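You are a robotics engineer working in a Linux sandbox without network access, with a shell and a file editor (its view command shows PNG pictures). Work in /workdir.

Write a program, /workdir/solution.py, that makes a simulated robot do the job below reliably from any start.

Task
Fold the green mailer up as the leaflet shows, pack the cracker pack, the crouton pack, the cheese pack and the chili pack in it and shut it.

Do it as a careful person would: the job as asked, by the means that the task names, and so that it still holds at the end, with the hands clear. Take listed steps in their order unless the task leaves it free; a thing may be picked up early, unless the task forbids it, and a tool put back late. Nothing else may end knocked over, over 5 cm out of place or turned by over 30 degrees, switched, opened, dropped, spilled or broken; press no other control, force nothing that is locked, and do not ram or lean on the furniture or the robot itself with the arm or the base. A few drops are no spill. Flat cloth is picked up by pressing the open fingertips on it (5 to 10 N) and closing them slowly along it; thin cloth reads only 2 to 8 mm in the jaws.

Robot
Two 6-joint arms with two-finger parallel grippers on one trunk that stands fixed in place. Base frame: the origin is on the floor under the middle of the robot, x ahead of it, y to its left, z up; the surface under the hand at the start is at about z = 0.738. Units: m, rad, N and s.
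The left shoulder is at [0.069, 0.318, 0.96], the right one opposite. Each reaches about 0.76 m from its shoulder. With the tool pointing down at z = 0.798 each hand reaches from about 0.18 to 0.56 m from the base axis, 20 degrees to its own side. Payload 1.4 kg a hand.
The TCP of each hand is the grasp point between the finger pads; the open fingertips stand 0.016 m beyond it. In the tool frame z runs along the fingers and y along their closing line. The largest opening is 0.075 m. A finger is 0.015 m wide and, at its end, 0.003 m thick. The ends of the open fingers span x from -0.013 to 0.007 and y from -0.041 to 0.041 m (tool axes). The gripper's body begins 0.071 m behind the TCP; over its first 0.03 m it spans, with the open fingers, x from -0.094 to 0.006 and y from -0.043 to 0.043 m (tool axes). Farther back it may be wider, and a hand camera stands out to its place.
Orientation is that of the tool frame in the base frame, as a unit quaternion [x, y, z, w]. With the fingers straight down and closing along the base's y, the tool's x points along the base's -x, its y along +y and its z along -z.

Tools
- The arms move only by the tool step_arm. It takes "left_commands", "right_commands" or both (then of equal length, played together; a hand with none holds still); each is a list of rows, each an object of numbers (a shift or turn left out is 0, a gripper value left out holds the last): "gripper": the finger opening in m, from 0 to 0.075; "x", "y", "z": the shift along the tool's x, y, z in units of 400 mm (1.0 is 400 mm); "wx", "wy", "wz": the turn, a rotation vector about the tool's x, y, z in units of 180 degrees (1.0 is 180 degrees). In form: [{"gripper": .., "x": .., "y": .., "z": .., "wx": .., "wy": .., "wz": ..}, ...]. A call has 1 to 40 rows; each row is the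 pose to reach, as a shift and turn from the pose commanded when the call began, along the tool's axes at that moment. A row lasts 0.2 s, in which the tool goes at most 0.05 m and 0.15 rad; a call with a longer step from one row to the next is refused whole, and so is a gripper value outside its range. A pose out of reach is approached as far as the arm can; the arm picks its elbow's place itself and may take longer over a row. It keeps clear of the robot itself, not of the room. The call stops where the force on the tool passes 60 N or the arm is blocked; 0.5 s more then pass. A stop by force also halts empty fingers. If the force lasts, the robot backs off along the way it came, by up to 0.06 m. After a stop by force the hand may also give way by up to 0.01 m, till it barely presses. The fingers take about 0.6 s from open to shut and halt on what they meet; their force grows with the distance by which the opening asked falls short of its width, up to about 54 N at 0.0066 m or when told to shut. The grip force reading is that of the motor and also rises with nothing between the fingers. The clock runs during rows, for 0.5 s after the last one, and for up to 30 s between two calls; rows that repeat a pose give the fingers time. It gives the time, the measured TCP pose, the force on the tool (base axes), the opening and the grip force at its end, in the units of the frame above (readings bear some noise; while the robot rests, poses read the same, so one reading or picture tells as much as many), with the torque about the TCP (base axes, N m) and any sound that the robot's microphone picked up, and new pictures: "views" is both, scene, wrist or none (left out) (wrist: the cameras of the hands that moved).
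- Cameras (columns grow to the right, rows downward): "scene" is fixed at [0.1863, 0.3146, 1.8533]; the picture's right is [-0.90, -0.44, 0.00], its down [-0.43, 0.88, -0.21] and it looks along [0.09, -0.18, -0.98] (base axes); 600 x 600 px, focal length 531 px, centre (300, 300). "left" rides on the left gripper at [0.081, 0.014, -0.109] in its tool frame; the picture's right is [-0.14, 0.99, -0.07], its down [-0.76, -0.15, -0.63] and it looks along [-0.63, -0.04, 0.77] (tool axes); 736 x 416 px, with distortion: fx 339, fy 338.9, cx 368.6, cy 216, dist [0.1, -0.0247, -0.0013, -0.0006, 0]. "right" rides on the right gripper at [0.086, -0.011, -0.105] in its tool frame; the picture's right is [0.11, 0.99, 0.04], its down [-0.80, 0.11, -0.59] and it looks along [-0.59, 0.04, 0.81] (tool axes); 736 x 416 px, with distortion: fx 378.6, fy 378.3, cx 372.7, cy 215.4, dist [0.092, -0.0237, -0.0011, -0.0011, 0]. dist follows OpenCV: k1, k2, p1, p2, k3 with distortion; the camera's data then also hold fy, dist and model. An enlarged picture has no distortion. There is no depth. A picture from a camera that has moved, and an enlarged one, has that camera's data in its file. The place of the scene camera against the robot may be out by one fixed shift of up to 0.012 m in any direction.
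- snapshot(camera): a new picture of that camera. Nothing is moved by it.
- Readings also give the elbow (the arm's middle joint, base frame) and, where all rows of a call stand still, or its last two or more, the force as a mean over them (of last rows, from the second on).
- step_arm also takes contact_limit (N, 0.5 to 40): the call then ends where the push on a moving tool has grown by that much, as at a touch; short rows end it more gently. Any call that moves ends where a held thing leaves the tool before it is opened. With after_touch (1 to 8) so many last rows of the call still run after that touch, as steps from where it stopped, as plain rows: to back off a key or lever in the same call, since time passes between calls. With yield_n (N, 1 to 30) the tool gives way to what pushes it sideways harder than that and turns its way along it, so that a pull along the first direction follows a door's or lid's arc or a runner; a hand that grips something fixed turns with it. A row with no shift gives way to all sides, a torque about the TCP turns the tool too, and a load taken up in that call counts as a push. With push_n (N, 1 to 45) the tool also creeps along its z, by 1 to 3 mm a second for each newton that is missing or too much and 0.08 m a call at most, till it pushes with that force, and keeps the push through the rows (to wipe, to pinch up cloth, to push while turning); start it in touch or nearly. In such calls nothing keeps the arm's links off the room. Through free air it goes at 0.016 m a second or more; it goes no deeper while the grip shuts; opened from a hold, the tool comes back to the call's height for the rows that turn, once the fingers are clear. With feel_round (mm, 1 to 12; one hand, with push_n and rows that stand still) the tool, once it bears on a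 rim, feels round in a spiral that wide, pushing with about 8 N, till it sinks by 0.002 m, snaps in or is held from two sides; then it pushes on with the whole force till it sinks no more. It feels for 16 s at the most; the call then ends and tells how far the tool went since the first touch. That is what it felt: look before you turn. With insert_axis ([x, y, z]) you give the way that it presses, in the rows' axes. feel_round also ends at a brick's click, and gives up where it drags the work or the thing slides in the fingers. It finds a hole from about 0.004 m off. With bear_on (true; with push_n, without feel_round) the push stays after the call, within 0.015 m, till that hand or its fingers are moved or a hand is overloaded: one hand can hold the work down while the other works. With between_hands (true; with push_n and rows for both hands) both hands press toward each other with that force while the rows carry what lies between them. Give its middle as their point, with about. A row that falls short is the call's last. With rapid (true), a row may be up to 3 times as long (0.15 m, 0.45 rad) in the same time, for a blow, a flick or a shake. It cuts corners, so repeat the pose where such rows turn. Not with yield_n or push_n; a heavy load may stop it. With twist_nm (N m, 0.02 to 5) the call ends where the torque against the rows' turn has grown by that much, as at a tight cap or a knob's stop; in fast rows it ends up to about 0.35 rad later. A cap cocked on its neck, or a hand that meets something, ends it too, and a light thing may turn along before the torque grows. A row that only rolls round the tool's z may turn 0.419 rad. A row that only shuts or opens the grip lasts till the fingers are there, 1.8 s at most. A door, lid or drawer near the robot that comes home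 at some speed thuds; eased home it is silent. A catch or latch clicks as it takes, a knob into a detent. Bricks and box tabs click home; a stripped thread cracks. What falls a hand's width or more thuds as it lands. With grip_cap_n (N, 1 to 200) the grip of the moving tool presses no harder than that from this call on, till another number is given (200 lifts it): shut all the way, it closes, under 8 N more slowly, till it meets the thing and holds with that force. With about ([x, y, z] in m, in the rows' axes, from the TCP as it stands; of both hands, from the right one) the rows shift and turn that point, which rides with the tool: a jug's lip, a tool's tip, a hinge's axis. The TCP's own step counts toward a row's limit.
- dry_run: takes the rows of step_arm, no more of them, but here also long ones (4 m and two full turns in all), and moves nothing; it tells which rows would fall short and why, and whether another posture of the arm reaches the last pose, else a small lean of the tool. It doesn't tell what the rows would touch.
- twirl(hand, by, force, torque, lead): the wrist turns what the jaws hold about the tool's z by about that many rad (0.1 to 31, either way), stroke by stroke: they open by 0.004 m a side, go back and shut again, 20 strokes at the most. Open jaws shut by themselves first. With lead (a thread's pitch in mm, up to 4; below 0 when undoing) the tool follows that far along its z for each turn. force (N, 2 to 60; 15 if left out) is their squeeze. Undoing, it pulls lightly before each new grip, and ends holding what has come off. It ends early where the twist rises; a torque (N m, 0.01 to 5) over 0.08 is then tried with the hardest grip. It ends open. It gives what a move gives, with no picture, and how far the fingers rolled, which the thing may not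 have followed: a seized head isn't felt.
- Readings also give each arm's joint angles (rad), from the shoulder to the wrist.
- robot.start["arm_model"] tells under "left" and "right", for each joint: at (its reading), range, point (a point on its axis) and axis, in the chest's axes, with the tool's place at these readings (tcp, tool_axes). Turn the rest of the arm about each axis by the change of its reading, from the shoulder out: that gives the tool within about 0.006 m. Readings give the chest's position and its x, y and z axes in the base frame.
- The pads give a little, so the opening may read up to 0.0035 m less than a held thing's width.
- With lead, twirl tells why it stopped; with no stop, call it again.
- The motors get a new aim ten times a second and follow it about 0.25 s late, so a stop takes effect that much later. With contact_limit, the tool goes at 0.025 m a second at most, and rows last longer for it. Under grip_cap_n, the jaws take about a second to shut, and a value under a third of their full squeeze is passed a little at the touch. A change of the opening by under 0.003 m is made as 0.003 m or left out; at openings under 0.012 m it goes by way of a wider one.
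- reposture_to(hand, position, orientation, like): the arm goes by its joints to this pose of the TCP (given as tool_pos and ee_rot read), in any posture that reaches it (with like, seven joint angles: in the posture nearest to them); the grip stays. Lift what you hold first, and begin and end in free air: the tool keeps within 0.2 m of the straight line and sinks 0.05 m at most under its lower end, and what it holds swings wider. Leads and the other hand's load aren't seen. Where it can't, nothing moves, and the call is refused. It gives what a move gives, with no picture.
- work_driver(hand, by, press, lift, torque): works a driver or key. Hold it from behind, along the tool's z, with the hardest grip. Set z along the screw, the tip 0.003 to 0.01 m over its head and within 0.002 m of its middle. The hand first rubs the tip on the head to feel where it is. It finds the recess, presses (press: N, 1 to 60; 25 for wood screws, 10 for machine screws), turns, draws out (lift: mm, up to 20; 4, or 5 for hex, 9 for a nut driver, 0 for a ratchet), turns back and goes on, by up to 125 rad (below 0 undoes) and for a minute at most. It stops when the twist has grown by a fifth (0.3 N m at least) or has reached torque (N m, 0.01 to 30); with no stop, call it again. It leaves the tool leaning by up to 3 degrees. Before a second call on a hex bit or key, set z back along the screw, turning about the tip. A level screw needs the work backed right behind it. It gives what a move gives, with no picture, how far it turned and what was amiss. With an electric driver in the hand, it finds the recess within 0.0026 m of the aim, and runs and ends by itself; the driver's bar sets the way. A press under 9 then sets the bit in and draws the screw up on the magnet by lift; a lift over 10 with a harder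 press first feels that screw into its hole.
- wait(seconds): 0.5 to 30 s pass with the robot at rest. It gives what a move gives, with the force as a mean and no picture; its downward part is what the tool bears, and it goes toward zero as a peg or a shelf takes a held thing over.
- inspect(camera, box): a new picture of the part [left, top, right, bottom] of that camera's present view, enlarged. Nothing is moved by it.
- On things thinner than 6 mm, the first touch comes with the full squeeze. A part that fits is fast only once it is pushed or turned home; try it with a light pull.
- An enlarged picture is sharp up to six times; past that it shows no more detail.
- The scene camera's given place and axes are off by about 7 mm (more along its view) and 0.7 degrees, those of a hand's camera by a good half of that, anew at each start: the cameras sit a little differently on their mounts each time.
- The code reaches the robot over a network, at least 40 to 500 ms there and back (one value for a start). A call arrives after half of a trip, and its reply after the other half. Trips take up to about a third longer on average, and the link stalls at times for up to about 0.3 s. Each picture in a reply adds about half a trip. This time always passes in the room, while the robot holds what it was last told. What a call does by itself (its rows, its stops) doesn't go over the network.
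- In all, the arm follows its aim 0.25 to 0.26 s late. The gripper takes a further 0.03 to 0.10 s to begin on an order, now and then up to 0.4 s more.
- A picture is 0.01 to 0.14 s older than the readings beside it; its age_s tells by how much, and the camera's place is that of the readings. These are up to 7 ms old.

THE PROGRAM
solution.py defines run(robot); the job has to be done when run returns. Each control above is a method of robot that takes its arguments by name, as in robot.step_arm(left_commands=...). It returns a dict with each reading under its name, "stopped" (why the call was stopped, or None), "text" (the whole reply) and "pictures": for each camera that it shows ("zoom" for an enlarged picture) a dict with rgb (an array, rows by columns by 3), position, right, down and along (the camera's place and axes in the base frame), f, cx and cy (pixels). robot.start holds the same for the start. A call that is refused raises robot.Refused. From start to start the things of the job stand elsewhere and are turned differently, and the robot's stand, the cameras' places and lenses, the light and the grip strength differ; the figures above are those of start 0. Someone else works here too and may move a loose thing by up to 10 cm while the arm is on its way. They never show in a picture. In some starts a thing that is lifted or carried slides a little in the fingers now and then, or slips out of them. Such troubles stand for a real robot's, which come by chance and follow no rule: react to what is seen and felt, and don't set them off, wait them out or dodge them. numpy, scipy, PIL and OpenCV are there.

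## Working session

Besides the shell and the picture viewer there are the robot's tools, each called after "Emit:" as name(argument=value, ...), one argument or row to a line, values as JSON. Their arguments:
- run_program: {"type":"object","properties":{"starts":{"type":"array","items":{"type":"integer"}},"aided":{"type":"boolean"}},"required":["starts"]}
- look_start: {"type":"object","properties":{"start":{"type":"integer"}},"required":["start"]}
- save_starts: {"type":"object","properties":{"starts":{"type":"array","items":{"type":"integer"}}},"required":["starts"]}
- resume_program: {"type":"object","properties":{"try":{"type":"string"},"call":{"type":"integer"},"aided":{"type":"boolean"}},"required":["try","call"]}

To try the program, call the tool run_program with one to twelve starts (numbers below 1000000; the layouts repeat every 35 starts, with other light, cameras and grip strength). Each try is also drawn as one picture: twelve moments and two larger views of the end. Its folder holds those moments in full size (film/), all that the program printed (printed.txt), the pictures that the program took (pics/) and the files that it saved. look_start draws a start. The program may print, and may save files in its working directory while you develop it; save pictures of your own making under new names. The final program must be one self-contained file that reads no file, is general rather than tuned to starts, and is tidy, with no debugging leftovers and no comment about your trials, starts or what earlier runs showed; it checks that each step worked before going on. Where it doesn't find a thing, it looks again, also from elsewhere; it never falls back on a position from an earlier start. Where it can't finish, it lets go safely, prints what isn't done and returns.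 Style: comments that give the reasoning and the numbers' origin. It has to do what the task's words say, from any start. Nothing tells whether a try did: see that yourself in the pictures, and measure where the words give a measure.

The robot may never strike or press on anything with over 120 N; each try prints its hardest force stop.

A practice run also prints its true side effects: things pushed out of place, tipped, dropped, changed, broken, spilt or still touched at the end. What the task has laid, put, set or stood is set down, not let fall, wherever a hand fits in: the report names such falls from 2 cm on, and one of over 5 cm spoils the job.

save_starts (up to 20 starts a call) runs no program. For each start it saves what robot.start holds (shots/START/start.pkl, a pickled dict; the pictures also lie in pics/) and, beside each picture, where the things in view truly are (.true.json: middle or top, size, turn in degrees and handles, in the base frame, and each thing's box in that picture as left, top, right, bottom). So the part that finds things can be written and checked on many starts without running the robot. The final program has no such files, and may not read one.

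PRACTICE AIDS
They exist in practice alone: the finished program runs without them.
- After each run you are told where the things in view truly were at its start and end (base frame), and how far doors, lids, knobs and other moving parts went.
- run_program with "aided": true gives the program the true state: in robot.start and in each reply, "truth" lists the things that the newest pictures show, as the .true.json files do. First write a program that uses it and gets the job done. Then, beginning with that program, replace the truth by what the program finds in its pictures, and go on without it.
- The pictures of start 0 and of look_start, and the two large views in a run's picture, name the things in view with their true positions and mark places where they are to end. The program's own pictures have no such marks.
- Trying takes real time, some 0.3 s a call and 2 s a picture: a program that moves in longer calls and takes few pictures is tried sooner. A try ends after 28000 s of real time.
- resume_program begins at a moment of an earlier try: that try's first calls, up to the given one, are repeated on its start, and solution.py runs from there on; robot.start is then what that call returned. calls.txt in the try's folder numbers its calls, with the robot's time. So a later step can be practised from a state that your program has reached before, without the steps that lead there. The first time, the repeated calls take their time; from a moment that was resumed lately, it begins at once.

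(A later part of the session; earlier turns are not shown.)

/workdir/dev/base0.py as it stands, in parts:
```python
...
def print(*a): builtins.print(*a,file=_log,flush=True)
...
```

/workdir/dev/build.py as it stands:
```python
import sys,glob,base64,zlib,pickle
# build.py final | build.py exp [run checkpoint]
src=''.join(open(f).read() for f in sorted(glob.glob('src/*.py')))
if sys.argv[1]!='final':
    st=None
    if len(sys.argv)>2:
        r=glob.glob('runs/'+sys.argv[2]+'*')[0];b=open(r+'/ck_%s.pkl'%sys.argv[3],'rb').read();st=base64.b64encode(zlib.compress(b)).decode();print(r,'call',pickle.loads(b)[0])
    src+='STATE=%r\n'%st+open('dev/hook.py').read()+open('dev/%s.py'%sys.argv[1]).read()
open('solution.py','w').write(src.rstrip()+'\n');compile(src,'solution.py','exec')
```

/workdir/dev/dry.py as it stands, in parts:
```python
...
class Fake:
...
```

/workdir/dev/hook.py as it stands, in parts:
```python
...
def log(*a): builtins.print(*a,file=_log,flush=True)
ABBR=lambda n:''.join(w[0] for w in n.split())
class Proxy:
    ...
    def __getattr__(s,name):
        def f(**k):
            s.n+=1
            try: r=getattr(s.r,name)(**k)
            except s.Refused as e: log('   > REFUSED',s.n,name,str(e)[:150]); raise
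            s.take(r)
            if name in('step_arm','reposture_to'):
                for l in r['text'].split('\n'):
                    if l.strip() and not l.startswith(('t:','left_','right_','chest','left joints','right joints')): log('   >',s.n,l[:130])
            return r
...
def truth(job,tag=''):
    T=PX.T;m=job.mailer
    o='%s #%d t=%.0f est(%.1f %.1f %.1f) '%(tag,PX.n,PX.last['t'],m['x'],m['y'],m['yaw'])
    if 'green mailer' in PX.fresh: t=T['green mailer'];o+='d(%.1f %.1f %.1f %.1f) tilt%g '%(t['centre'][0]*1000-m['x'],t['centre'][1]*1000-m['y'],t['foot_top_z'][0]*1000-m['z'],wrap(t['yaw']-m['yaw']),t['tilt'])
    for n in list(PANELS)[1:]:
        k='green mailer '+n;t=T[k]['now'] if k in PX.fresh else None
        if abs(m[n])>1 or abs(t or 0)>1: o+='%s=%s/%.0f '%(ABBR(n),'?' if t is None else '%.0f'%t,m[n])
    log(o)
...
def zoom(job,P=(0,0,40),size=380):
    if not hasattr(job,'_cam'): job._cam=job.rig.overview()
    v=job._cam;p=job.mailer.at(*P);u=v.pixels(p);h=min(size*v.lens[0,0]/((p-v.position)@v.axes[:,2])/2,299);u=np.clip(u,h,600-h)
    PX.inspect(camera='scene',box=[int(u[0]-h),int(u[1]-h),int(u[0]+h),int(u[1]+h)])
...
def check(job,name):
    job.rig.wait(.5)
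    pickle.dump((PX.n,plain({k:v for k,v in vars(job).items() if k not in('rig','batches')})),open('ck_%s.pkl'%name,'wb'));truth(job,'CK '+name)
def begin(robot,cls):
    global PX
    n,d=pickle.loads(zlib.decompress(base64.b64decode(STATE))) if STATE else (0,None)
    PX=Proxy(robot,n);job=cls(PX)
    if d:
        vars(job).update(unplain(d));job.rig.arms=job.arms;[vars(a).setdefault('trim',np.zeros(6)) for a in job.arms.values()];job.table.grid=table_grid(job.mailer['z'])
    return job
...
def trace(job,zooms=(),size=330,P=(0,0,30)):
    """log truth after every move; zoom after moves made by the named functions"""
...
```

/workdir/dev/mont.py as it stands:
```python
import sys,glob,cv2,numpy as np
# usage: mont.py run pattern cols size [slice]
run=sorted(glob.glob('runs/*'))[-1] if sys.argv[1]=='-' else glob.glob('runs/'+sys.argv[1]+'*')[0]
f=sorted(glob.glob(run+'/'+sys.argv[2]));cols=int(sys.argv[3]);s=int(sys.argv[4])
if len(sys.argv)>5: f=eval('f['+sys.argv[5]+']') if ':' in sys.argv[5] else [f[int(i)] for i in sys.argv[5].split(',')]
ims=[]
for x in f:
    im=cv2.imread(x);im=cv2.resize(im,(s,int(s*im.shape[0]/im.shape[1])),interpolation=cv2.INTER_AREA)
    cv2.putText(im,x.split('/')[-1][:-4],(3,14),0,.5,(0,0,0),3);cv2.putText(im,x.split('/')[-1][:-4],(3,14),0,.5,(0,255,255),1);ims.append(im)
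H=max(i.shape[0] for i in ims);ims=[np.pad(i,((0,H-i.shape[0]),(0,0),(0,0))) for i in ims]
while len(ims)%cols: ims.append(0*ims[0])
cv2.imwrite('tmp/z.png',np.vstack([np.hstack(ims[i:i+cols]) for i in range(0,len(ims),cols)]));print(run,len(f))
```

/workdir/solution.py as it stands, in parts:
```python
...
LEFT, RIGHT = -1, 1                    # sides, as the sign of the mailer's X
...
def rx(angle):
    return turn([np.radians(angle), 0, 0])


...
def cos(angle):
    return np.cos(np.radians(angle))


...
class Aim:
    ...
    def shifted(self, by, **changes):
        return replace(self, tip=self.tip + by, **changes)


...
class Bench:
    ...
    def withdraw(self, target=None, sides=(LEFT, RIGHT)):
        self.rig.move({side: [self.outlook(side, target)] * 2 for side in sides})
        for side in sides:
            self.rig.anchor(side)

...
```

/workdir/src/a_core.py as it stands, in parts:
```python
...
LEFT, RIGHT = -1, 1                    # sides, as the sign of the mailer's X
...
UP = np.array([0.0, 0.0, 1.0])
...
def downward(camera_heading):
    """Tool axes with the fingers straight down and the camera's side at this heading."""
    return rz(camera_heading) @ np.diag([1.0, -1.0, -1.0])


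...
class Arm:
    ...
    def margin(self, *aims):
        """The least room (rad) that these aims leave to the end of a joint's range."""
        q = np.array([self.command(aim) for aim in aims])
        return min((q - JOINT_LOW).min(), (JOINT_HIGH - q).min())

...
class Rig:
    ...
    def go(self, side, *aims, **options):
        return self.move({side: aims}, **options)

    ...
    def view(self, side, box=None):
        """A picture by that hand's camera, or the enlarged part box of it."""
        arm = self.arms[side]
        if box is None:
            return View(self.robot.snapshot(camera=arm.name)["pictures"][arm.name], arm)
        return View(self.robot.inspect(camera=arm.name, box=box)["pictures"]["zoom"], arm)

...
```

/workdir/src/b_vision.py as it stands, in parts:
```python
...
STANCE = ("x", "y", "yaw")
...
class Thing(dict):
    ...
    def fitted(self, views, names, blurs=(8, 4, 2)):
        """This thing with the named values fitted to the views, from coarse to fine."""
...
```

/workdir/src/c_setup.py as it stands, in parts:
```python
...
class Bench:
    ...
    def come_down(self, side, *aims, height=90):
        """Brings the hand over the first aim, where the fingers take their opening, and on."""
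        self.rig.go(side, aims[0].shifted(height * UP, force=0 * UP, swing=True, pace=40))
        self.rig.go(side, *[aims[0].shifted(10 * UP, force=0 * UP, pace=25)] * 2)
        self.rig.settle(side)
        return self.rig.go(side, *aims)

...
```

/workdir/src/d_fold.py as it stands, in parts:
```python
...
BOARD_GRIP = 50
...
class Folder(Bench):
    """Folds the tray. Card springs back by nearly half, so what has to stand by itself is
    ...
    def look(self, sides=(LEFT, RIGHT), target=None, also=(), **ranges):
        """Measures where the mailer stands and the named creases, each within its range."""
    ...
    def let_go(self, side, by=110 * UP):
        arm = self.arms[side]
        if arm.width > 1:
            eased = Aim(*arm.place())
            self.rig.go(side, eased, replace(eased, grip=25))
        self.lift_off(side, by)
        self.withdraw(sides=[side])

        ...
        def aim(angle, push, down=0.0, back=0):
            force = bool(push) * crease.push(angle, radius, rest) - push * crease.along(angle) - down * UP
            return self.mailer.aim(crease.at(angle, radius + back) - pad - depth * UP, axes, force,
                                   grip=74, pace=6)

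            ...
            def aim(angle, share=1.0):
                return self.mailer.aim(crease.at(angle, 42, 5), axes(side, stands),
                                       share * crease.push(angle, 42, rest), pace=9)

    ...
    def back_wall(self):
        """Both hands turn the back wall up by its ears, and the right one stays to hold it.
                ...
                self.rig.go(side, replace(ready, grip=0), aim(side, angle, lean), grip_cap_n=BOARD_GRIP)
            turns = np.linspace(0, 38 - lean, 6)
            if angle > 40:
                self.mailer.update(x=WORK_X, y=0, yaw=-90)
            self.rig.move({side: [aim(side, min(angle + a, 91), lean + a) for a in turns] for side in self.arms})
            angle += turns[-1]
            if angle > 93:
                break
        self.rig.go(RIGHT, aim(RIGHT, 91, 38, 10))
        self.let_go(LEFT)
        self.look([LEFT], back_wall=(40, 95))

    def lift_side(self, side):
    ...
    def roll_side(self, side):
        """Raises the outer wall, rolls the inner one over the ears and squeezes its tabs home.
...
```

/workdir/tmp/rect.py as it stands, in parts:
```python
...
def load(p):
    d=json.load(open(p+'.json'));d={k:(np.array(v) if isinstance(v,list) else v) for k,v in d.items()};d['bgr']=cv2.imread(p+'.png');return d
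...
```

```bash
cd /workdir; ls runs/040_start8 runs/040_start8/pics runs/040_start8/film; cat runs/040_start8/log.txt; cat runs/039_start8/log.txt | cut -c1-170
```

```text
runs/040_start8:
calls.txt
ck_p.pkl
film
film.png
log.txt
ov_397_look.jpg
pics
printed.txt
solution.py

runs/040_start8/film:
00_717s.png
01_717s.png
02_717s.png
03_757s.png
04_757s.png
05_757s.png
06_757s.png
07_757s.png
08_757s.png
09_763s.png
10_763s.png
11_763s.png

runs/040_start8/pics:
447_zoom.json
447_zoom.png
454_left.json
454_left.png
455_zoom.json
455_zoom.png
 #390 main:2 l tip[-104 -34 1] off[41 63 33] w9 F[-1.4 -1.4 -14.5] d(-2 -13 5) lbe=90 lfe=90 liw=110 low=90 lwt=70 rbe=93 rfe=91 riw=1 row=45 rwt=13
 #391 t=752 est(400.2 -2.1 -91.9) d(-13.2 2.1 -3.1 4.9) tilt0 fw=?/79 bw=?/92 lfe=90/90 lbe=90/89 low=90/43 lwt=70/25 liw=110/0 rfe=91/90 rbe=93/87 row=45/40 rwt=13/25 riw=1/0 
 #392 let_go:4 l tip[-105 -29 5] off[-2 5 3] w25 F[1.4 1. -5. ] d(-1 -13 5) lbe=90 lfe=90 liw=109 low=90 lwt=71 rbe=93 rfe=91 riw=1 row=45 rwt=13
LOOK 0.2s #397 t=761 est(397.2 -8.5 -87.4) d(-8.2 11.5 -3.1 0.4) tilt1 fw=84/79 bw=90/92 lfe=?/90 lbe=?/89 low=?/43 lwt=?/25 liw=108/0 rfe=91/90 rbe=92/87 row=45/40 rwt=13/25 riw=1/0 
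CK p #399 t=762 est(397.2 -8.5 -87.4) d(-8.2 11.5 -3.1 0.4) tilt1 fw=84/79 bw=90/92 lfe=?/90 lbe=?/89 low=?/43 lwt=?/25 liw=108/0 rfe=91/90 rbe=92/87 row=45/40 rwt=13/25 riw=1/0 
real 26 cpu 1
 #369 main:7 l tip[-219 -3 61] off[0 0 0] w60 F[-0. -0.2 -0.1] d(-3 -3 1) TILT1 bw=92 liw=1 low=42 lwt=26 rbe=89 rfe=92 riw=1 row=45 rwt=13
 #370 go:0 l tip[-91 -4 66] off[-6 -1 -5] w60 F[5.2 1.2 -2.5] d(-2 -3 1) lbe=90 lfe=90 liw=12 low=89 lwt=51 rbe=89 rfe=91 riw=1 row=45 rwt=13
 #372 t=730 est(400.2 -2.1 -91.9) d(-3.2 2.1 -3.1 0.9) tilt0 fw=?/79 bw=?/92 lfe=90/90 lbe=90/89 low=89/43 lwt=51/25 liw=12/0 llw=-5/0 rfe=91/90 rbe=89/87 row=45/40 rwt=1
 #373 go:0 l tip[-95 -3 62] off[2 0 3] w25 F[2.9 0.1 -11.2] d(2 -3 1) lbe=91 lfe=95 liw=9 llw=-2 low=90 lwt=60 rbe=90 rfe=91 riw=1 row=45 rwt=13
 #374 t=733 est(400.2 -2.1 -91.9) d(-3.2 -1.9 -3.1 0.9) tilt0 fw=?/79 bw=?/92 lfe=95/90 lbe=91/89 low=90/43 lwt=60/25 liw=9/0 llw=-2/0 rfe=91/90 rbe=90/87 row=45/40 rwt=1
 #375 go:0 l tip[-98 -7 55] off[0 -4 -4] w23 F[2.9 -0.6 -20.8] d(2 -3 1) lbe=90 lfe=97 liw=12 llw=-2 low=90 lwt=70 rbe=90 rfe=91 riw=1 row=45 rwt=13
 #376 t=736 est(400.2 -2.1 -91.9) d(-3.2 -1.9 -3.1 0.9) tilt0 fw=?/79 bw=?/92 lfe=97/90 lbe=90/89 low=90/43 lwt=70/25 liw=12/0 rfe=91/90 rbe=90/87 row=45/40 rwt=13/25 riw
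   > 377 stopped in row 4 (left hand): the held thing left the tool; the commanded pose is now the measured one
 #377 go:0 l tip[-93 4 69] off[0 0 0] w23 F[-0. -0. 0.] d(5 -0 1) TILT1 lbe=90 lfe=92 liw=7 low=90 lwt=47 rbe=91 rfe=91 riw=1 row=45 rwt=13
 #378 t=738 est(400.2 -2.1 -91.9) d(-1.2 -4.9 -3.1 0.9) tilt0 fw=?/79 bw=?/92 lfe=91/90 lbe=90/89 low=90/43 lwt=48/25 liw=7/0 llw=-2/0 rfe=91/90 rbe=91/87 row=45/40 rwt=1
 #379 go:0 l tip[-82 -15 28] off[2 -12 -18] w43 F[-0.5 -0.2 2. ] d(2 -10 5) lbe=90 lfe=93 liw=62 low=90 lwt=78 rbe=93 rfe=91 riw=1 row=45 rwt=13
 #380 t=742 est(400.2 -2.1 -91.9) d(-10.2 -1.9 -3.1 4.9) tilt0 fw=?/79 bw=?/92 lfe=93/90 lbe=90/89 low=90/43 lwt=78/25 liw=62/0 rfe=91/90 rbe=93/87 row=45/40 rwt=13/25 ri
 #381 go:0 l tip[-88 -16 25] off[3 -13 -16] w30 F[-0. 0.9 1.6] d(3 -11 5) lbe=90 lfe=89 liw=73 low=89 lwt=83 rbe=93 rfe=92 riw=1 row=45 rwt=13
 #382 t=743 est(400.2 -2.1 -91.9) d(-11.2 -2.9 -3.1 4.9) tilt0 fw=?/79 bw=?/92 lfe=89/90 lbe=90/89 low=89/43 lwt=83/25 liw=73/0 rfe=92/90 rbe=93/87 row=45/40 rwt=13/25 ri
 #383 go:0 l tip[-94 -15 23] off[6 -12 -15] w19 F[-0.3 1.9 0. ] d(0 -10 4) lbe=90 lfe=90 liw=91 low=90 lwt=77 rbe=92 rfe=91 riw=1 row=45 rwt=13
 #384 t=745 est(400.2 -2.1 -91.9) d(-10.2 0.1 -3.1 3.9) tilt0 fw=?/79 bw=?/92 lfe=90/90 lbe=90/89 low=90/43 lwt=77/25 liw=91/0 rfe=91/90 rbe=92/87 row=45/40 rwt=13/25 riw
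 #385 go:0 l tip[-97 -17 20] off[3 -14 -16] w19 F[-0.2 0.5 -12.9] d(0 -10 4) lbe=90 lfe=90 liw=92 low=90 lwt=76 rbe=92 rfe=91 riw=1 row=45 rwt=13
 #386 t=748 est(400.2 -2.1 -91.9) d(-10.2 0.1 -3.1 3.9) tilt0 fw=?/79 bw=?/92 lfe=90/90 lbe=90/89 low=90/43 lwt=76/25 liw=92/0 rfe=91/90 rbe=92/87 row=45/40 rwt=13/25 riw
   > 387 left hand out of reach, approached as far as the arm can: row 8 (row 8: the arm would meet the robot's body; short by 0.005 m and 
 #387 go:0 l tip[-101 -34 1] off[44 63 33] w16 F[-1.7 -1.4 -15.1] d(-2 -13 5) lbe=90 lfe=90 liw=104 low=90 lwt=70 rbe=93 rfe=91 riw=1 row=45 rwt=13
 #388 t=750 est(400.2 -2.1 -91.9) d(-13.2 2.1 -3.1 4.9) tilt0 fw=?/79 bw=?/92 lfe=90/90 lbe=90/89 low=90/43 lwt=70/25 liw=104/0 rfe=91/90 rbe=93/87 row=45/40 rwt=13/25 ri
CK p #389 t=751 est(400.2 -2.1 -91.9) d(-13.2 2.1 -3.1 4.9) tilt0 fw=?/79 bw=?/92 lfe=90/90 lbe=90/89 low=90/43 lwt=70/25 liw=104/0 rfe=91/90 rbe=93/87 row=45/40 rwt=13/2
real 80 cpu 1
```

```bash
cd /workdir && python3 - <<'E'
import cv2,numpy as np
a=cv2.imread('runs/040_start8/pics/454_left.png');b=cv2.imread('runs/040_start8/pics/455_zoom.png')
b=cv2.resize(b,(416*b.shape[1]//b.shape[0],416))
cv2.imwrite('tmp/z.png',np.hstack([a,b]))
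E
grep -n -i -E "click|sound" runs/040_start8/calls.txt | head; tail -12 runs/040_start8/calls.txt | cut -c1-200
```

```text
388 750.1 s inspect
389 751.3 s wait
390 752.5 s step_arm
391 752.7 s inspect
392 754.5 s step_arm
393 756.5 s step_arm
394 758.9 s step_arm
395 759.8 s reposture_to
396 760.8 s step_arm
397 761.0 s snapshot
398 761.3 s inspect
399 762.5 s wait
```

View /workdir/tmp/z.png

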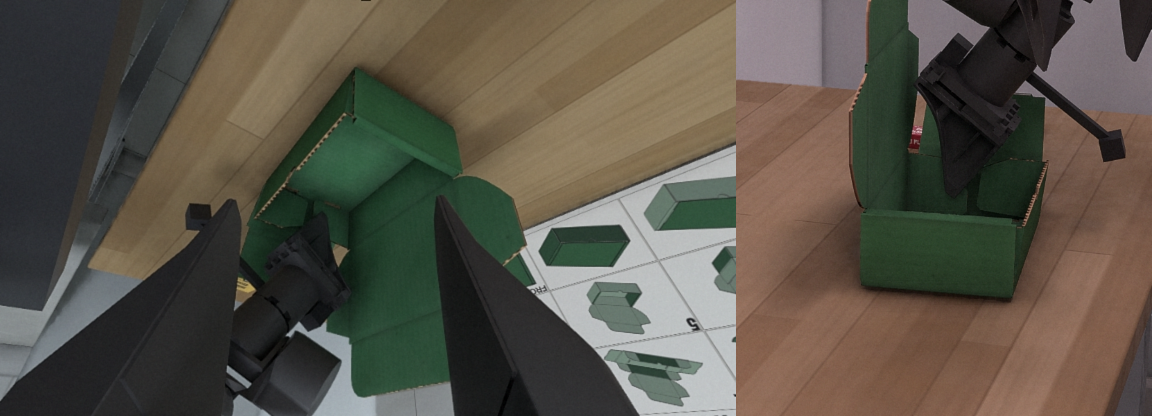

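```bash
cd /workdir && python3 - <<'E'
import json,glob
f=sorted(glob.glob('shots/8/pics/*.true.json'))
print(f)
seen={}
for x in f:
    d=json.load(open(x))
    t=d.get('things',d) if isinstance(d,dict) else d
    for k in t:
        if 'mailer' in k['name']: seen[k['name']]=k
for k,v in seen.items(): print({a:b for a,b in v.items() if a not in('box','centre')})
E
```

```text
['shots/8/pics/000_left.true.json', 'shots/8/pics/000_right.true.json', 'shots/8/pics/000_scene.true.json']
{'name': 'green mailer', 'size': [0.206, 0.128, 0.003], 'yaw': -50.0, 'tilt': 0, 'foot_top_z': [0.748, 0.751]}
{'name': 'green mailer inside', 'top': [0.377, 0.18, 0.751], 'size': [0.162, 0.101], 'yaw': -50.0}
{'name': 'green mailer left outer wall', 'moves': 'turns', 'axis': [0.77, 0.64, 0.0], 'pivot': [0.307, 0.257, 0.75], 'now': 0.0, 'shut_open': [90.0, 0.0]}
{'name': 'green mailer left wall top', 'moves': 'turns', 'axis': [0.77, 0.64, 0.0], 'pivot': [0.267, 0.305, 0.75], 'now': 0.0, 'shut_open': [90.0, 0.0]}
{'name': 'green mailer left front ear', 'handles': [[0.207, 0.236, 0.75]], 'moves': 'turns', 'axis': [0.77, 0.64, 0.0], 'pivot': [0.236, 0.192, 0.75], 'now': -0.0, 'shut_open': [90.0, 0.0]}
{'name': 'green mailer left inner wall', 'handles': [[0.228, 0.352, 0.75]], 'moves': 'turns', 'axis': [0.77, 0.64, 0.0], 'pivot': [0.263, 0.31, 0.75], 'now': 0.0, 'shut_open': [90.0, 0.0]}
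{'name': 'green mailer left back ear', 'handles': [[0.345, 0.352, 0.75]], 'moves': 'turns', 'axis': [0.77, 0.64, 0.0], 'pivot': [0.383, 0.316, 0.75], 'now': 0.0, 'shut_open': [90.0, 0.0]}
{'name': 'green mailer front wall', 'moves': 'turns', 'axis': [-0.64, 0.77, 0.0], 'pivot': [0.325, 0.137, 0.75], 'now': 0.0, 'shut_open': [90.0, 0.0]}
{'name': 'green mailer right front ear', 'handles': [[0.402, 0.003, 0.75]], 'moves': 'turns', 'axis': [-0.77, -0.64, 0.0], 'pivot': [0.364, 0.039, 0.75], 'now': -0.0, 'shut_open': [90.0, 0.0]}
{'name': 'green mailer back wall', 'moves': 'turns', 'axis': [0.64, -0.77, 0.0], 'pivot': [0.423, 0.219, 0.75], 'now': -0.0, 'shut_open': [90.0, 0.0]}
{'name': 'green mailer left lid wing', 'handles': [[0.442, 0.415, 0.75]], 'moves': 'turns', 'axis': [0.77, 0.64, 0.0], 'pivot': [0.459, 0.369, 0.75], 'now': 0.0, 'shut_open': [90.0, 0.0]}
{'name': 'green mailer right outer wall', 'moves': 'turns', 'axis': [-0.77, -0.64, 0.0], 'pivot': [0.44, 0.099, 0.75], 'now': 0.0, 'shut_open': [90.0, 0.0]}
```

```bash
cd /workdir && cat > dev/g7.py <<'E'
def main(job):
    trace(job);side=LEFT;self=job
    job.mailer.update({'left outer wall':90,'left wall top':71,'left inner wall':108,'front wall':84,'back wall':90})
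    v=job.rig.view(LEFT);job.mailer=job.mailer.fitted([v],STANCE,(16,8,4))
    job.look([LEFT],also=('front wall','back wall'))
    a=job.mailer.aim((-98,-10,67),downward(180),pace=6)
    log(job.arms[LEFT].margin(a))
    job.come_down(LEFT,a,height=50)
    for f in (5,10,15,20,30,0):
        job.rig.go(LEFT,*[replace(a,force=-f*UP)]*3)
        if f==30: log(PX.last['text'],list(PX.last))
    job.let_go(LEFT);zoom(job);truth(job);check(job,'p')
E
python3 dev/build.py g7 040 p
```

```text
runs/040_start8 call 399
```

Emit:
resume_program(
  try="040_start8",
  call=399,
  aided=true,
)

```text
start 8: the program ran to its end; ended at 799 s after 20 calls; force stops 0; side effects: tb box right back ear is still touched; picture: runs/041_start8/film.png
truly, at the start (base frame, m): green mailer middle [0.374, 0.178, 0.75], turned -50.0 degrees; cracker pack middle [0.361, -0.101, 0.757], turned 89.0 degrees; green mailer inside top [0.377, 0.18, 0.751], turned -50.0 degrees; crouton pack middle [0.461, 0.555, 0.757], turned -126.0 degrees; cheese pack middle [0.566, 0.522, 0.757], turned -176.0 degrees; chili pack middle [0.421, -0.282, 0.757], turned 89.0 degrees; green mailer left outer wall middle [0.287, 0.281, 0.75], turned to 0.0 degrees (shut 90.0, open 0.0); green mailer left wall top middle [0.265, 0.308, 0.75], turned to 0.0 degrees (shut 90.0, open 0.0); green mailer left front ear middle [0.219, 0.216, 0.75], turned to -0.0 degrees (shut 90.0, open 0.0); green mailer left inner wall middle [0.243, 0.334, 0.75], turned to 0.0 degrees (shut 90.0, open 0.0); green mailer left back ear middle [0.363, 0.337, 0.75], turned to 0.0 degrees (shut 90.0, open 0.0); green mailer front wall middle [0.301, 0.116, 0.75], turned to 0.0 degrees (shut 90.0, open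 0.0); green mailer right front ear middle [0.384, 0.019, 0.75], turned to -0.0 degrees (shut 90.0, open 0.0); green mailer back wall middle [0.447, 0.239, 0.75], turned to -0.0 degrees (shut 90.0, open 0.0); green mailer left lid wing middle [0.446, 0.389, 0.75], turned to 0.0 degrees (shut 90.0, open 0.0); green mailer right outer wall middle [0.461, 0.074, 0.75], turned to 0.0 degrees (shut 90.0, open 0.0)
truly, at the end (base frame, m): green mailer middle [0.398, -0.001, 0.75], turned -92.0 degrees; cracker pack middle [0.42, -0.402, 0.757], turned -13.0 degrees; green mailer inside top [0.402, -0.001, 0.751], turned -92.0 degrees; crouton pack middle [0.461, 0.555, 0.757], turned -126.0 degrees; cheese pack middle [0.566, 0.522, 0.757], turned -176.0 degrees; chili pack middle [0.494, -0.327, 0.757], turned 176.0 degrees; green mailer right back ear middle [0.429, -0.103, 0.78], turned to 88.5 degrees (shut 90.0, open 0.0); green mailer right outer wall middle [0.393, -0.127, 0.772], turned to 44.7 degrees (shut 90.0, open 0.0); green mailer right front ear middle [0.355, -0.099, 0.783], turned to 91.4 degrees (shut 90.0, open 0.0); green mailer right wall top middle [0.392, -0.151, 0.797], turned to 12.8 degrees (shut 90.0, open 0.0); green mailer right inner wall middle [0.391, -0.169, 0.826], turned to 1.2 degrees (shut 90.0, open 0.0); green mailer right lid wing middle [0.457, -0.119, 0.877], turned to 0.2 degrees (shut 90.0, open 0.0); green mailer back wall middle [0.462, -0.003, 0.781], turned to 89.9 degrees (shut 90.0, open 0.0); green mailer front wall middle [0.33, 0.002, 0.781], turned to 83.5 degrees (shut 90.0, open 0.0); green mailer lid middle [0.461, -0.003, 0.875], turned to 0.4 degrees (shut 90.0, open 0.0); green mailer left inner wall middle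 [0.401, 0.095, 0.784], turned to 107.9 degrees (shut 90.0, open 0.0)
truly, parts that move: green mailer left outer wall turns from 90 (shut) to 0 (open) degrees: 0 at the start, 0 to 90 on the way, 89.9 at the end; green mailer left wall top turns from 90 (shut) to 0 (open) degrees: 0 at the start, 0 to 71.2 on the way, 71.2 at the end; green mailer left front ear turns from 90 (shut) to 0 (open) degrees: -0 at the start, -0 to 90.5 on the way, 89.6 at the end; green mailer left inner wall turns from 90 (shut) to 0 (open) degrees: 0 at the start, 0 to 109.9 on the way, 107.9 at the end; green mailer left back ear turns from 90 (shut) to 0 (open) degrees: 0 at the start, 0 to 0 on the way, 0 at the end; green mailer front wall turns from 90 (shut) to 0 (open) degrees: 0 at the start, 0 to 83.5 on the way, 83.5 at the end; green mailer right front ear turns from 90 (shut) to 0 (open) degrees: -0 at the start, -0 to 91.4 on the way, 91.4 at the end; green mailer back wall turns from 90 (shut) to 0 (open) degrees: -0 at the start, -0 to 90.8 on the way, 89.9 at the end
```

```bash
cd /workdir && cat runs/041*/log.txt | cut -c1-220
```

```text
LOOK 0.2s #402 t=764 est(392.8 -3.7 -88.5) d(-3.8 6.7 -3.1 1.5) tilt1 fw=84/81 bw=90/90 lfe=?/90 lbe=?/89 low=?/90 lwt=71/71 liw=108/108 rfe=91/90 rbe=92/87 row=45/40 rwt=13/25 riw=1/0 
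0.5819435380212847
   > 405 the left forearm leant on something, up to 7 N
   > 406 the left forearm leant on something, up to 8 N
   > 407 the left forearm leant on something, up to 8 N
   > 408 the left forearm leant on something, up to 9 N
 #408 main:7 l tip[-88 3 82] off[10 13 15] w0 F[-1.1 -1. -3.2] d(-4 0 -2) lfe=90 liw=108 llw=-1 low=90 lwt=71 rbe=91 rfe=91 riw=1 row=45 rwt=13
   > 409 the left forearm leant on something, up to 13 N
 #409 main:9 l tip[-81 9 77] off[17 19 10] w0 F[-1.8 -2.1 -3.9] d(-4 1 -3) lfe=90 liw=108 llw=-1 low=90 lwt=71 rbe=90 rfe=91 riw=1 row=45 rwt=13
   > 410 the left forearm leant on something, up to 15 N
   > 410 stops so far: 1
   > 410 stopped in row 5 (left hand): the arm was blocked; the commanded pose is now the measured one
 #410 main:9 l tip[-72 21 76] off[0 0 0] w0 F[-0. -0. 0.] d(-3 2 -3) lfe=90 liw=108 llw=-1 low=90 lwt=71 l=-1 rbe=90 rfe=91 riw=1 row=45 rwt=13
   > 411 the left forearm leant on something, up to 15 N
   > 411 stops so far: 2
   > 411 stopped in row 14 (left hand): the arm was blocked; the commanded pose is now the measured one
 #411 main:9 l tip[-67 25 74] off[0 0 0] w0 F[-0. -0. 0.] d(-3 2 -3) lfe=90 liw=108 llw=-1 low=90 lwt=71 l=-1 rbe=90 rfe=91 riw=1 row=45 rwt=13
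   > 412 the left forearm leant on something, up to 17 N
   > 412 stops so far: 3
   > 412 stopped in row 17 (left hand): the arm was blocked; the commanded pose is now the measured one
 #412 main:9 l tip[-59 34 72] off[0 0 0] w0 F[-0. -0. 0.] d(-2 3 -3) lfe=90 liw=108 llw=-1 low=90 lwt=71 l=-1 rbe=90 rfe=91 riw=1 row=45 rwt=13
   > 413 the left forearm leant on something, up to 22 N
   > 413 stops so far: 4
   > 413 stopped in row 22 (left hand): the arm was blocked; the commanded pose is now the measured one
 #413 main:9 l tip[-47 44 69] off[0 0 0] w0 F[-0. -0. 0.] d(-3 4 -4) bw=90 liw=108 llw=-1 low=90 lwt=71 l=-1 rbe=89 rfe=91 riw=1 row=45 rwt=13
t: 788.2
left_tool_pos: [0.4298, 0.054, 0.8315]
left_ee_rot: [0.668, 0.731, -0.04, 0.136]
left_ft_force: [0.1, 1.4, 0.4]
left_mean force: [0.18, 1.71, 6.82]
left_torque: [-0.08, -0.13, -0.03]
left_width: 0.0
left_grasp_force: 36.2
left_joint angles: [0.62, 0.637, 0.0, 1.574, 0.667, 1.459, -0.848]
left_elbow: [0.204, 0.197, 1.1719]
right_tool_pos: [0.4054, -0.1001, 0.7895]
right_ee_rot: [-0.015, 0.944, -0.012, 0.328]
right_ft_force: [0.6, 1.1, -0.1]
right_mean force: [0.2, -0.37, 0.55]
right_torque: [0.02, 0.14, -0.01]
right_width: 0.0027
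right_grasp_force: 13.9
right_joint angles: [0.634, 0.454, 0.0, 2.196, -0.068, 1.958, 0.49]
right_elbow: [0.1691, -0.22, 1.197]
left joints allow a turn about the tool's z of: [1.222, -2.967]
the left forearm leant on something, up to 22 N
chest position: [0.0001, -0.0, 0.96]
chest axes: [[1.0, 0.0, 0.0], [0.0, 1.0, 0.0], [0.0, 0.0, 1.0]]
stops so far: 4
stopped in row 22 (left hand): the arm was blocked; the commanded pose is now the measured one ['stopped', 'text', 't', 'left_tool_pos', 'left_ee_rot', 'left_ft_force', 'left_mean force', 'left_torque', 'left_width', 'le
   > 414 the left forearm leant on something, up to 10 N
   > 414 stops so far: 4
 #414 main:9 l tip[-84 5 81] off[14 15 14] w0 F[-1.5 -1.1 -3.9] d(-3 4 -4) lfe=90 liw=108 llw=-1 low=90 lwt=71 rbe=88 rfe=91 riw=1 row=45 rwt=13
   > 415 the left forearm leant on something, up to 8 N
   > 415 stops so far: 4
   > 416 stops so far: 4
   > 417 stops so far: 4
 #418 t=797 est(392.8 -3.7 -88.5) d(5.2 2.7 -3.1 -3.5) tilt0 fw=84/81 bw=90/90 lfe=?/90 lbe=?/89 low=?/90 lwt=?/71 liw=108/108 rfe=91/90 rbe=88/87 row=45/40 rwt=13/25 riw=1/0 
CK p #419 t=798 est(392.8 -3.7 -88.5) d(5.2 2.7 -3.1 -3.5) tilt0 fw=84/81 bw=90/90 lfe=?/90 lbe=?/89 low=?/90 lwt=?/71 liw=108/108 rfe=91/90 rbe=88/87 row=45/40 rwt=13/25 riw=1/0 
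real 77 cpu 1
```

```bash
cd /workdir && ls runs/041*/film; python3 dev/mont.py 041 'film/*.png' 2 560 6,8; cat dev/dry.py dev/dry_steps.py
```

```text
00_750s.png
01_750s.png
02_750s.png
03_792s.png
04_792s.png
05_792s.png
06_792s.png
07_792s.png
08_792s.png
09_799s.png
10_799s.png
11_799s.png
runs/041_start8 2
"""offline: python3 dev/dry.py x y yaw [steps]  -> joint margins and clearances per move"""
import glob,sys
exec(''.join(open(f).read() for f in sorted(glob.glob('src/*.py'))))
from scipy.spatial import cKDTree
np.set_printoptions(precision=0,suppress=True,linewidth=200)
def cyl(a,b,r,n=10):
    d=(b-a)/np.linalg.norm(b-a);u=np.cross(d,[.3,.5,.8]);u/=np.linalg.norm(u);v=np.cross(d,u)
    return np.array([p+r*(u*np.cos(t)+v*np.sin(t)) for p in np.linspace(a,b,int(np.linalg.norm(b-a)/12)+2) for t in np.arange(n)*2*np.pi/n])
def body(arm,q,g):
    tip,R,_=arm.chain(q);P={}
    f=[]
    for z in np.arange(0,88,4.):
        x0=np.interp(z,[0,54,68,88],[-5,-55,-93,-93]);t=np.interp(z,[0,27,70],[2.5,6,23])
        f+=[(x,s*(g/2+y),-z) for x in np.linspace(x0,6,int((6-x0)/6)+2) for y in(0,t) for s in(-1,1)]
    f=np.array(f);P['tip']=tip+f[f[:,2]>-25]@R.T;P['finger']=tip+f[f[:,2]<=-25]@R.T
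    P['rail']=tip+np.array([(x,y,z) for x in np.linspace(-97,6,12) for y in np.linspace(-43,43,10) for z in(-87,-104)])@R.T
    w=tip-R@WRIST_TO_TIP;c=tip+R@CAMERA
    P['cam']=np.r_[cyl(c-R[:,0]*15,c+R[:,0]*15,20),cyl(c-R[:,0]*100,c,6,4)]
    A=turn([0,0,q[0]]);W=A@turn([0,sum(q[1:4]),0]);j=w-W[:,2]*WRIST_LINK;a=q[1]+q[2];e=j-245*(A[:,0]*np.sin(a)+UP*np.cos(a))
    P['wrist']=np.r_[cyl(w+R[:,2]*80,w-R[:,2]*30,29),cyl(w,w-W[:,0]*80,32),cyl(w,j,33),cyl(j-W[:,1]*38,j+W[:,1]*38,32)];P['arm']=cyl(j,e,40)
    return P
def cloud(m):
    G=np.argwhere(PANEL_MAP[::2,::2]>=0)[:,::-1]*2.-350;G=np.c_[G,0*G[:,0]];L=panel_at(G);F=list(m.frames().values())
    return np.array([F[l][0]@p+F[l][1] for p,l in zip(G,L)]),L
def say(*a,last=[0]):
    if a!=last[0]: print(*a)
    last[0]=a
class Fake:
    Refused=KeyError
    start={h+k:v for h,y in(('left',.3),('right',-.3)) for k,v in(('_tool_pos',[.3,y,.96]),('_ee_rot',[0,1,0,0]),('_width',.075))}
class DryRig(Rig):
    quiet=False;worst=9
    def anchor(s,side): pass
    def wait(s,t): pass
    def move(s,paths,**o):
        C,L=cloud(job.mailer);T=cKDTree(C);near={};mg=9;aa=(999,)
        for i in range(max(map(len,paths.values()))):
            pairs=[(s.arms[k],p[min(i,len(p)-1)]) for k,p in paths.items()];n=min(max(a.rows_to(x) for a,x in pairs),5)
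            for a,x in pairs:
                if a.margin(x)<mg: mg=a.margin(x);q=a.command(x);mj=(a.name[0],i,int(np.minimum(q-JOINT_LOW,JOINT_HIGH-q).argmin()))
            for k in range(1,n+1 if not s.quiet else 0):
                for a,x in pairs:
                    p,R=a.between(x,k/n);a.qc=a.solve(p+R@TCP_TO_TIP,R);keep=a.aim;cc=p+R@(TCP_TO_TIP+CAMERA)
                    if cc[0]<205 and 760<cc[2]<890: near[a.name[0]+' BODY']=min(near.get(a.name[0]+' BODY',(99,)),(round(cc[0]-190),i))
                    a.aim=replace(keep,force=0*UP);p,R=a.between(replace(x,force=0*UP),k/n);a.aim=keep;a.qa=a.solve(p+R@TCP_TO_TIP,R)
                    for part,P in body(a,a.solve(p+R@TCP_TO_TIP,R),x.grip).items():
                        if part=='tip' and not x.swing: continue
                        d,j=T.query(P,distance_upper_bound=15);c=[(d.min(),list(PANELS)[L[j[d.argmin()]]])] if d.min()<15 else []
                        c+=[((P[:,2]-job.mailer['z']).min(),'table'),(np.max([P[:,0]-160,P[:,2]-890,840-P[:,2]],0).min(),'chest')]
                        for dd,w in c:
                            if dd<12: key=a.name[0]+' '+part+'~'+w;near[key]=min(near.get(key,(99,)),(round(dd),i))
                for w,off in(('qc',15),('qa',0)):
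                    B=[np.concatenate([P for n_,P in body(a,getattr(a,w,a.read),a.aim.grip).items() if w=='qa' or n_ in('wrist','arm')]) for a in s.arms.values()]
                    aa=min(aa,(round(min(200,cKDTree(B[0]).query(B[1],distance_upper_bound=70)[0].min()))-off,i,w))
            for a,x in pairs: a.aim=replace(x,swing=False);a.read=a.command(replace(x,force=0*UP));a.width=max(x.grip,job.fakew)
        s.worst=min(s.worst,mg);f=sys._getframe(1);f=f.f_back if f.f_code.co_name in('go','braced') else f
        if mg<.08 or near or aa[0]<30: say('  ',f.f_code.co_name,('MARGIN %.2f %s'%(mg,mj))*int(mg<.08),('ARMS %d@%d %s'%aa)*int(aa[0]<30) if not s.quiet else '','; '.join('%s %d@%d'%(k,*v) for k,v in near.items()))
        return True
exec(open('dev/dry_steps.py').read())
Rig=DryRig;SEQ={}
job=Folder(Fake());job.fakew=0;job.mailer=Mailer(x=float(sys.argv[1]),y=float(sys.argv[2]),z=740,yaw=float(sys.argv[3]));job.rig.quiet='q' in sys.argv[4:]
def look(sides=(LEFT,RIGHT),target=None,also=(),**r):
    for n in r: job.mailer[n.replace('_',' ')]=SEQ.setdefault(n,[88] if 'front ear' in n else [17,45] if 'outer' in n else [0,90] if 'back_wall' in n else [25,84]).pop(0)
    job.withdraw(target,sides)
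job.look=look;job.withdraw();M=lambda **k:job.mailer.update({n.replace('_',' '):v for n,v in k.items()})
for s in('job.front_wall()','job.front_ear(LEFT)','job.front_ear(RIGHT)','M(left_back_ear=88,right_back_ear=88)','job.lift_side(LEFT)','job.lift_side(RIGHT)','job.back_wall()','M(left_outer_wall=90,left_wall_top=90,left_inner_wall=90)','job.roll_side(LEFT)'):
    print(s);exec(s)
```

View /workdir/tmp/z.png

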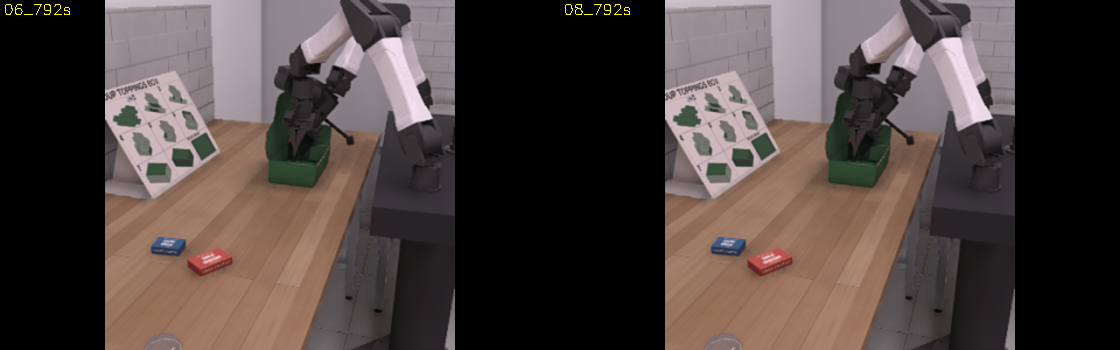

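```bash
cd /workdir
python3 - <<'E'
s=open('/workdir/dev/dry.py').read()
a=s.index('from scipy.spatial import cKDTree');b=s.index("exec(open('dev/dry_steps.py')")
open('/workdir/dev/drylib.py','w').write(s[a:b])
open('/workdir/dev/dry.py','w').write(s[:a]+"exec(open('dev/drylib.py').read())\n"+s[b:])
open('/workdir/dev/dry2.py','w').write('''"""dry-run the built solution.py (experiment + checkpoint)"""
import glob,sys,os
src=open('solution.py').read().replace("open('log.txt','w')","sys.stdout");lib=open('dev/drylib.py').read();os.chdir('tmp')
exec(src);exec(lib)
DRY=True
Rig=DryRig
job=begin(Fake(),Job if 'Job' in globals() else Folder);job.fakew=0
def look(self,sides=(LEFT,RIGHT),target=None,also=(),**r):
    for n in r:
        n=n.replace('_',' ')
        if SEQ.get(n): self.mailer[n]=SEQ[n].pop(0)
    self.withdraw(target,sides);return []
SEQ=globals().get('SEQ',{})
Folder.look=look
truth=zoom=check=trace=hand=lambda *a,**k:None
main(job)
''')
h=open('/workdir/dev/hook.py').read()
h=h.replace("ABBR=lambda","DRY=False\nABBR=lambda").replace("'left joints','right joints'","'left joints','right joints','stops so'")
open('/workdir/dev/hook.py','w').write(h)
d=open('/workdir/src/d_fold.py').read()
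d=d.replace('''        self.rig.go(RIGHT, aim(RIGHT, 91, 38, 10))
        self.let_go(LEFT)
        self.look([LEFT], back_wall=(40, 95))
''','''        self.pin_ears()
        self.let_go(LEFT)
        self.look([LEFT], back_wall=(40, 95), front_wall=(60, 95))

    def pin_ears(self):
        """The right hand takes a new grip, across the ends of both its ears, and slides down on
        them lightly. That draws them to the floor, and so the front and back walls upright."""
        loose = replace(self.arms[RIGHT].aim, force=0 * UP)
        low = self.mailer.aim((100, 13, 7), rx(38) @ downward(-90), pace=5)
        high = low.shifted((60 * cos(self.mailer["front wall"]) + 8) * UP)
        self.rig.go(RIGHT, loose, replace(loose, grip=36), *[replace(high, grip=36)] * 2)
        self.rig.go(RIGHT, *[high] * 4, grip_cap_n=5)
        self.rig.go(RIGHT, *[replace(low, force=-10 * UP)] * 4)
        self.rig.go(RIGHT, *[replace(low, force=-10 * UP)] * 2, grip_cap_n=BOARD_GRIP)
''')
open('/workdir/src/d_fold.py','w').write(d)
E
cat > dev/g7.py <<'E'
SEQ={'back wall':[0,90]}
def main(job):
    trace(job,('pin_ears',))
    job.back_wall();check(job,'bw')
    job.roll_side(LEFT);zoom(job);truth(job);check(job,'r')
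    job.let_go(LEFT);zoom(job);truth(job)
E
python3 dev/build.py g7 035 ls && python3 dev/dry2.py | cut -c1-250
```

```text
runs/035_start8 call 332
   come_down   l finger~left back ear 11@0
   back_wall   l finger~left back ear 2@0
   come_down   r finger~right back ear 11@0
   come_down   r finger~right back ear 7@0
   back_wall   r finger~right back ear 1@0
   back_wall   l finger~left back ear 2@0; r finger~right back ear 1@0; l cam~left front ear 5@5; r cam~front wall 5@5
   back_wall   l cam~left front ear 5@0
   back_wall   l finger~left back ear 9@0
   back_wall   r cam~front wall 5@0; r finger~right back ear 9@2
   back_wall   r finger~right back ear 8@0
   back_wall   l finger~left back ear 9@0; r finger~right back ear 8@0; l finger~left front ear 10@5
   back_wall   l finger~left front ear 10@0
   back_wall   l finger~left front ear 2@5; r finger~right front ear 5@5
   pin_ears   r finger~right front ear 5@0
   pin_ears   r finger~right front ear 4@0
   pin_ears   r finger~right front ear 3@0; r rail~right front ear 9@0
   lift_off   l finger~left front ear 2@0
   roll_side   r finger~right back ear 1@0; r rail~right front ear 9@0; l finger~left inner wall 6@0
   roll_side   l finger~left inner wall 1@0; r finger~right back ear 1@0; r rail~right front ear 9@0
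   roll_side   l finger~left inner wall 0@0; l rail~left inner wall 1@0; r finger~right back ear 1@0; r rail~right front ear 9@0; l wrist~left inner wall 7@0
   roll_side   l finger~left inner wall 0@0; l rail~left inner wall 1@0; r finger~right back ear 1@0; r rail~right front ear 9@0
   roll_side   l finger~left inner wall 3@0; l rail~left inner wall 7@0; r finger~right back ear 1@0; r rail~right front ear 9@0
   roll_side   l finger~left front ear 10@0; r finger~right back ear 1@0; r rail~right front ear 9@0
   roll_side   l finger~left front ear 6@0; r finger~right back ear 1@0; r rail~right front ear 9@0
   roll_side   l finger~left front ear 7@0; r finger~right back ear 1@0; r rail~right front ear 9@0
   roll_side   l finger~left front ear 1@0; r finger~right back ear 1@0; r rail~right front ear 9@0
   lift_off   l finger~left front ear 1@0
```

Emit:
resume_program(
  try="035_start8",
  call=332,
  aided=true,
)

```text
start 8: the program ran to its end; ended at 757 s after 60 calls; force stops 0; side effects: tb box right front ear is still touched; tb box right back ear is still touched; picture: runs/042_start8/film.png
truly, at the start (base frame, m): green mailer middle [0.374, 0.178, 0.75], turned -50.0 degrees; cracker pack middle [0.361, -0.101, 0.757], turned 89.0 degrees; green mailer inside top [0.377, 0.18, 0.751], turned -50.0 degrees; crouton pack middle [0.461, 0.555, 0.757], turned -126.0 degrees; cheese pack middle [0.566, 0.522, 0.757], turned -176.0 degrees; chili pack middle [0.421, -0.282, 0.757], turned 89.0 degrees; green mailer left outer wall middle [0.287, 0.281, 0.75], turned to 0.0 degrees (shut 90.0, open 0.0); green mailer left wall top middle [0.265, 0.308, 0.75], turned to 0.0 degrees (shut 90.0, open 0.0); green mailer left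 front ear middle [0.219, 0.216, 0.75], turned to -0.0 degrees (shut 90.0, open 0.0); green mailer left inner wall middle [0.243, 0.334, 0.75], turned to 0.0 degrees (shut 90.0, open 0.0); green mailer left back ear middle [0.363, 0.337, 0.75], turned to 0.0 degrees (shut 90.0, open 0.0); green mailer front wall middle [0.301, 0.116, 0.75], turned to 0.0 degrees (shut 90.0, open 0.0); green mailer right front ear middle [0.384, 0.019, 0.75], turned to -0.0 degrees (shut 90.0, open 0.0); green mailer back wall middle [0.447, 0.239, 0.75], turned to -0.0 degrees (shut 90.0, open 0.0); green mailer left lid wing middle [0.446, 0.389, 0.75], turned to 0.0 degrees (shut 90.0, open 0.0); green mailer right outer wall middle [0.461, 0.074, 0.75], turned to 0.0 degrees (shut 90.0, open 0.0)
truly, at the end (base frame, m): green mailer middle [0.395, 0.005, 0.753], turned -88.0 degrees; cracker pack middle [0.42, -0.402, 0.757], turned -13.0 degrees; green mailer inside top [0.399, 0.005, 0.755], turned -88.0 degrees; crouton pack middle [0.461, 0.555, 0.757], turned -126.0 degrees; cheese pack middle [0.566, 0.522, 0.757], turned -176.0 degrees; chili pack middle [0.494, -0.327, 0.757], turned 176.0 degrees; green mailer right outer wall middle [0.399, -0.122, 0.771], turned to 42.5 degrees (shut 90.0, open 0.0); green mailer right back ear middle [0.433, -0.094, 0.78], turned to 91.5 degrees (shut 90.0, open 0.0); green mailer right front ear middle [0.357, -0.096, 0.785], turned to 91.8 degrees (shut 90.0, open 0.0); green mailer right wall top middle [0.399, -0.148, 0.794], turned to 12.9 degrees (shut 90.0, open 0.0); green mailer right inner wall middle [0.4, -0.168, 0.822], turned to 1.2 degrees (shut 90.0, open 0.0); green mailer back wall middle [0.458, 0.006, 0.785],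 turned to 91.0 degrees (shut 90.0, open 0.0); green mailer front wall middle [0.326, 0.002, 0.784], turned to 80.3 degrees (shut 90.0, open 0.0); green mailer right lid wing middle [0.461, -0.112, 0.877], turned to -0.4 degrees (shut 90.0, open 0.0); green mailer lid middle [0.458, 0.003, 0.879], turned to -1.2 degrees (shut 90.0, open 0.0); green mailer left back ear middle [0.427, 0.106, 0.786], turned to 88.6 degrees (shut 90.0, open 0.0)
truly, parts that move: green mailer left outer wall turns from 90 (shut) to 0 (open) degrees: 0 at the start, 0 to 92.5 on the way, 89.1 at the end; green mailer left wall top turns from 90 (shut) to 0 (open) degrees: 0 at the start, 0 to 66.4 on the way, 33.8 at the end; green mailer left front ear turns from 90 (shut) to 0 (open) degrees: -0 at the start, -1.4 to 160.5 on the way, 89.2 at the end; green mailer left inner wall turns from 90 (shut) to 0 (open) degrees: 0 at the start, -0.9 to 119.3 on the way, 67.1 at the end; green mailer left back ear turns from 90 (shut) to 0 (open) degrees: 0 at the start, 0 to 155.2 on the way, 88.6 at the end; green mailer front wall turns from 90 (shut) to 0 (open) degrees: 0 at the start, 0 to 135 on the way, 80.3 at the end; green mailer right front ear turns from 90 (shut) to 0 (open) degrees: -0 at the start, -1.4 to 162 on the way, 91.8 at the end; green mailer back wall turns from 90 (shut) to 0 (open) degrees: -0 at the start, -0.2 to 92.1 on the way, 91 at the end
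```

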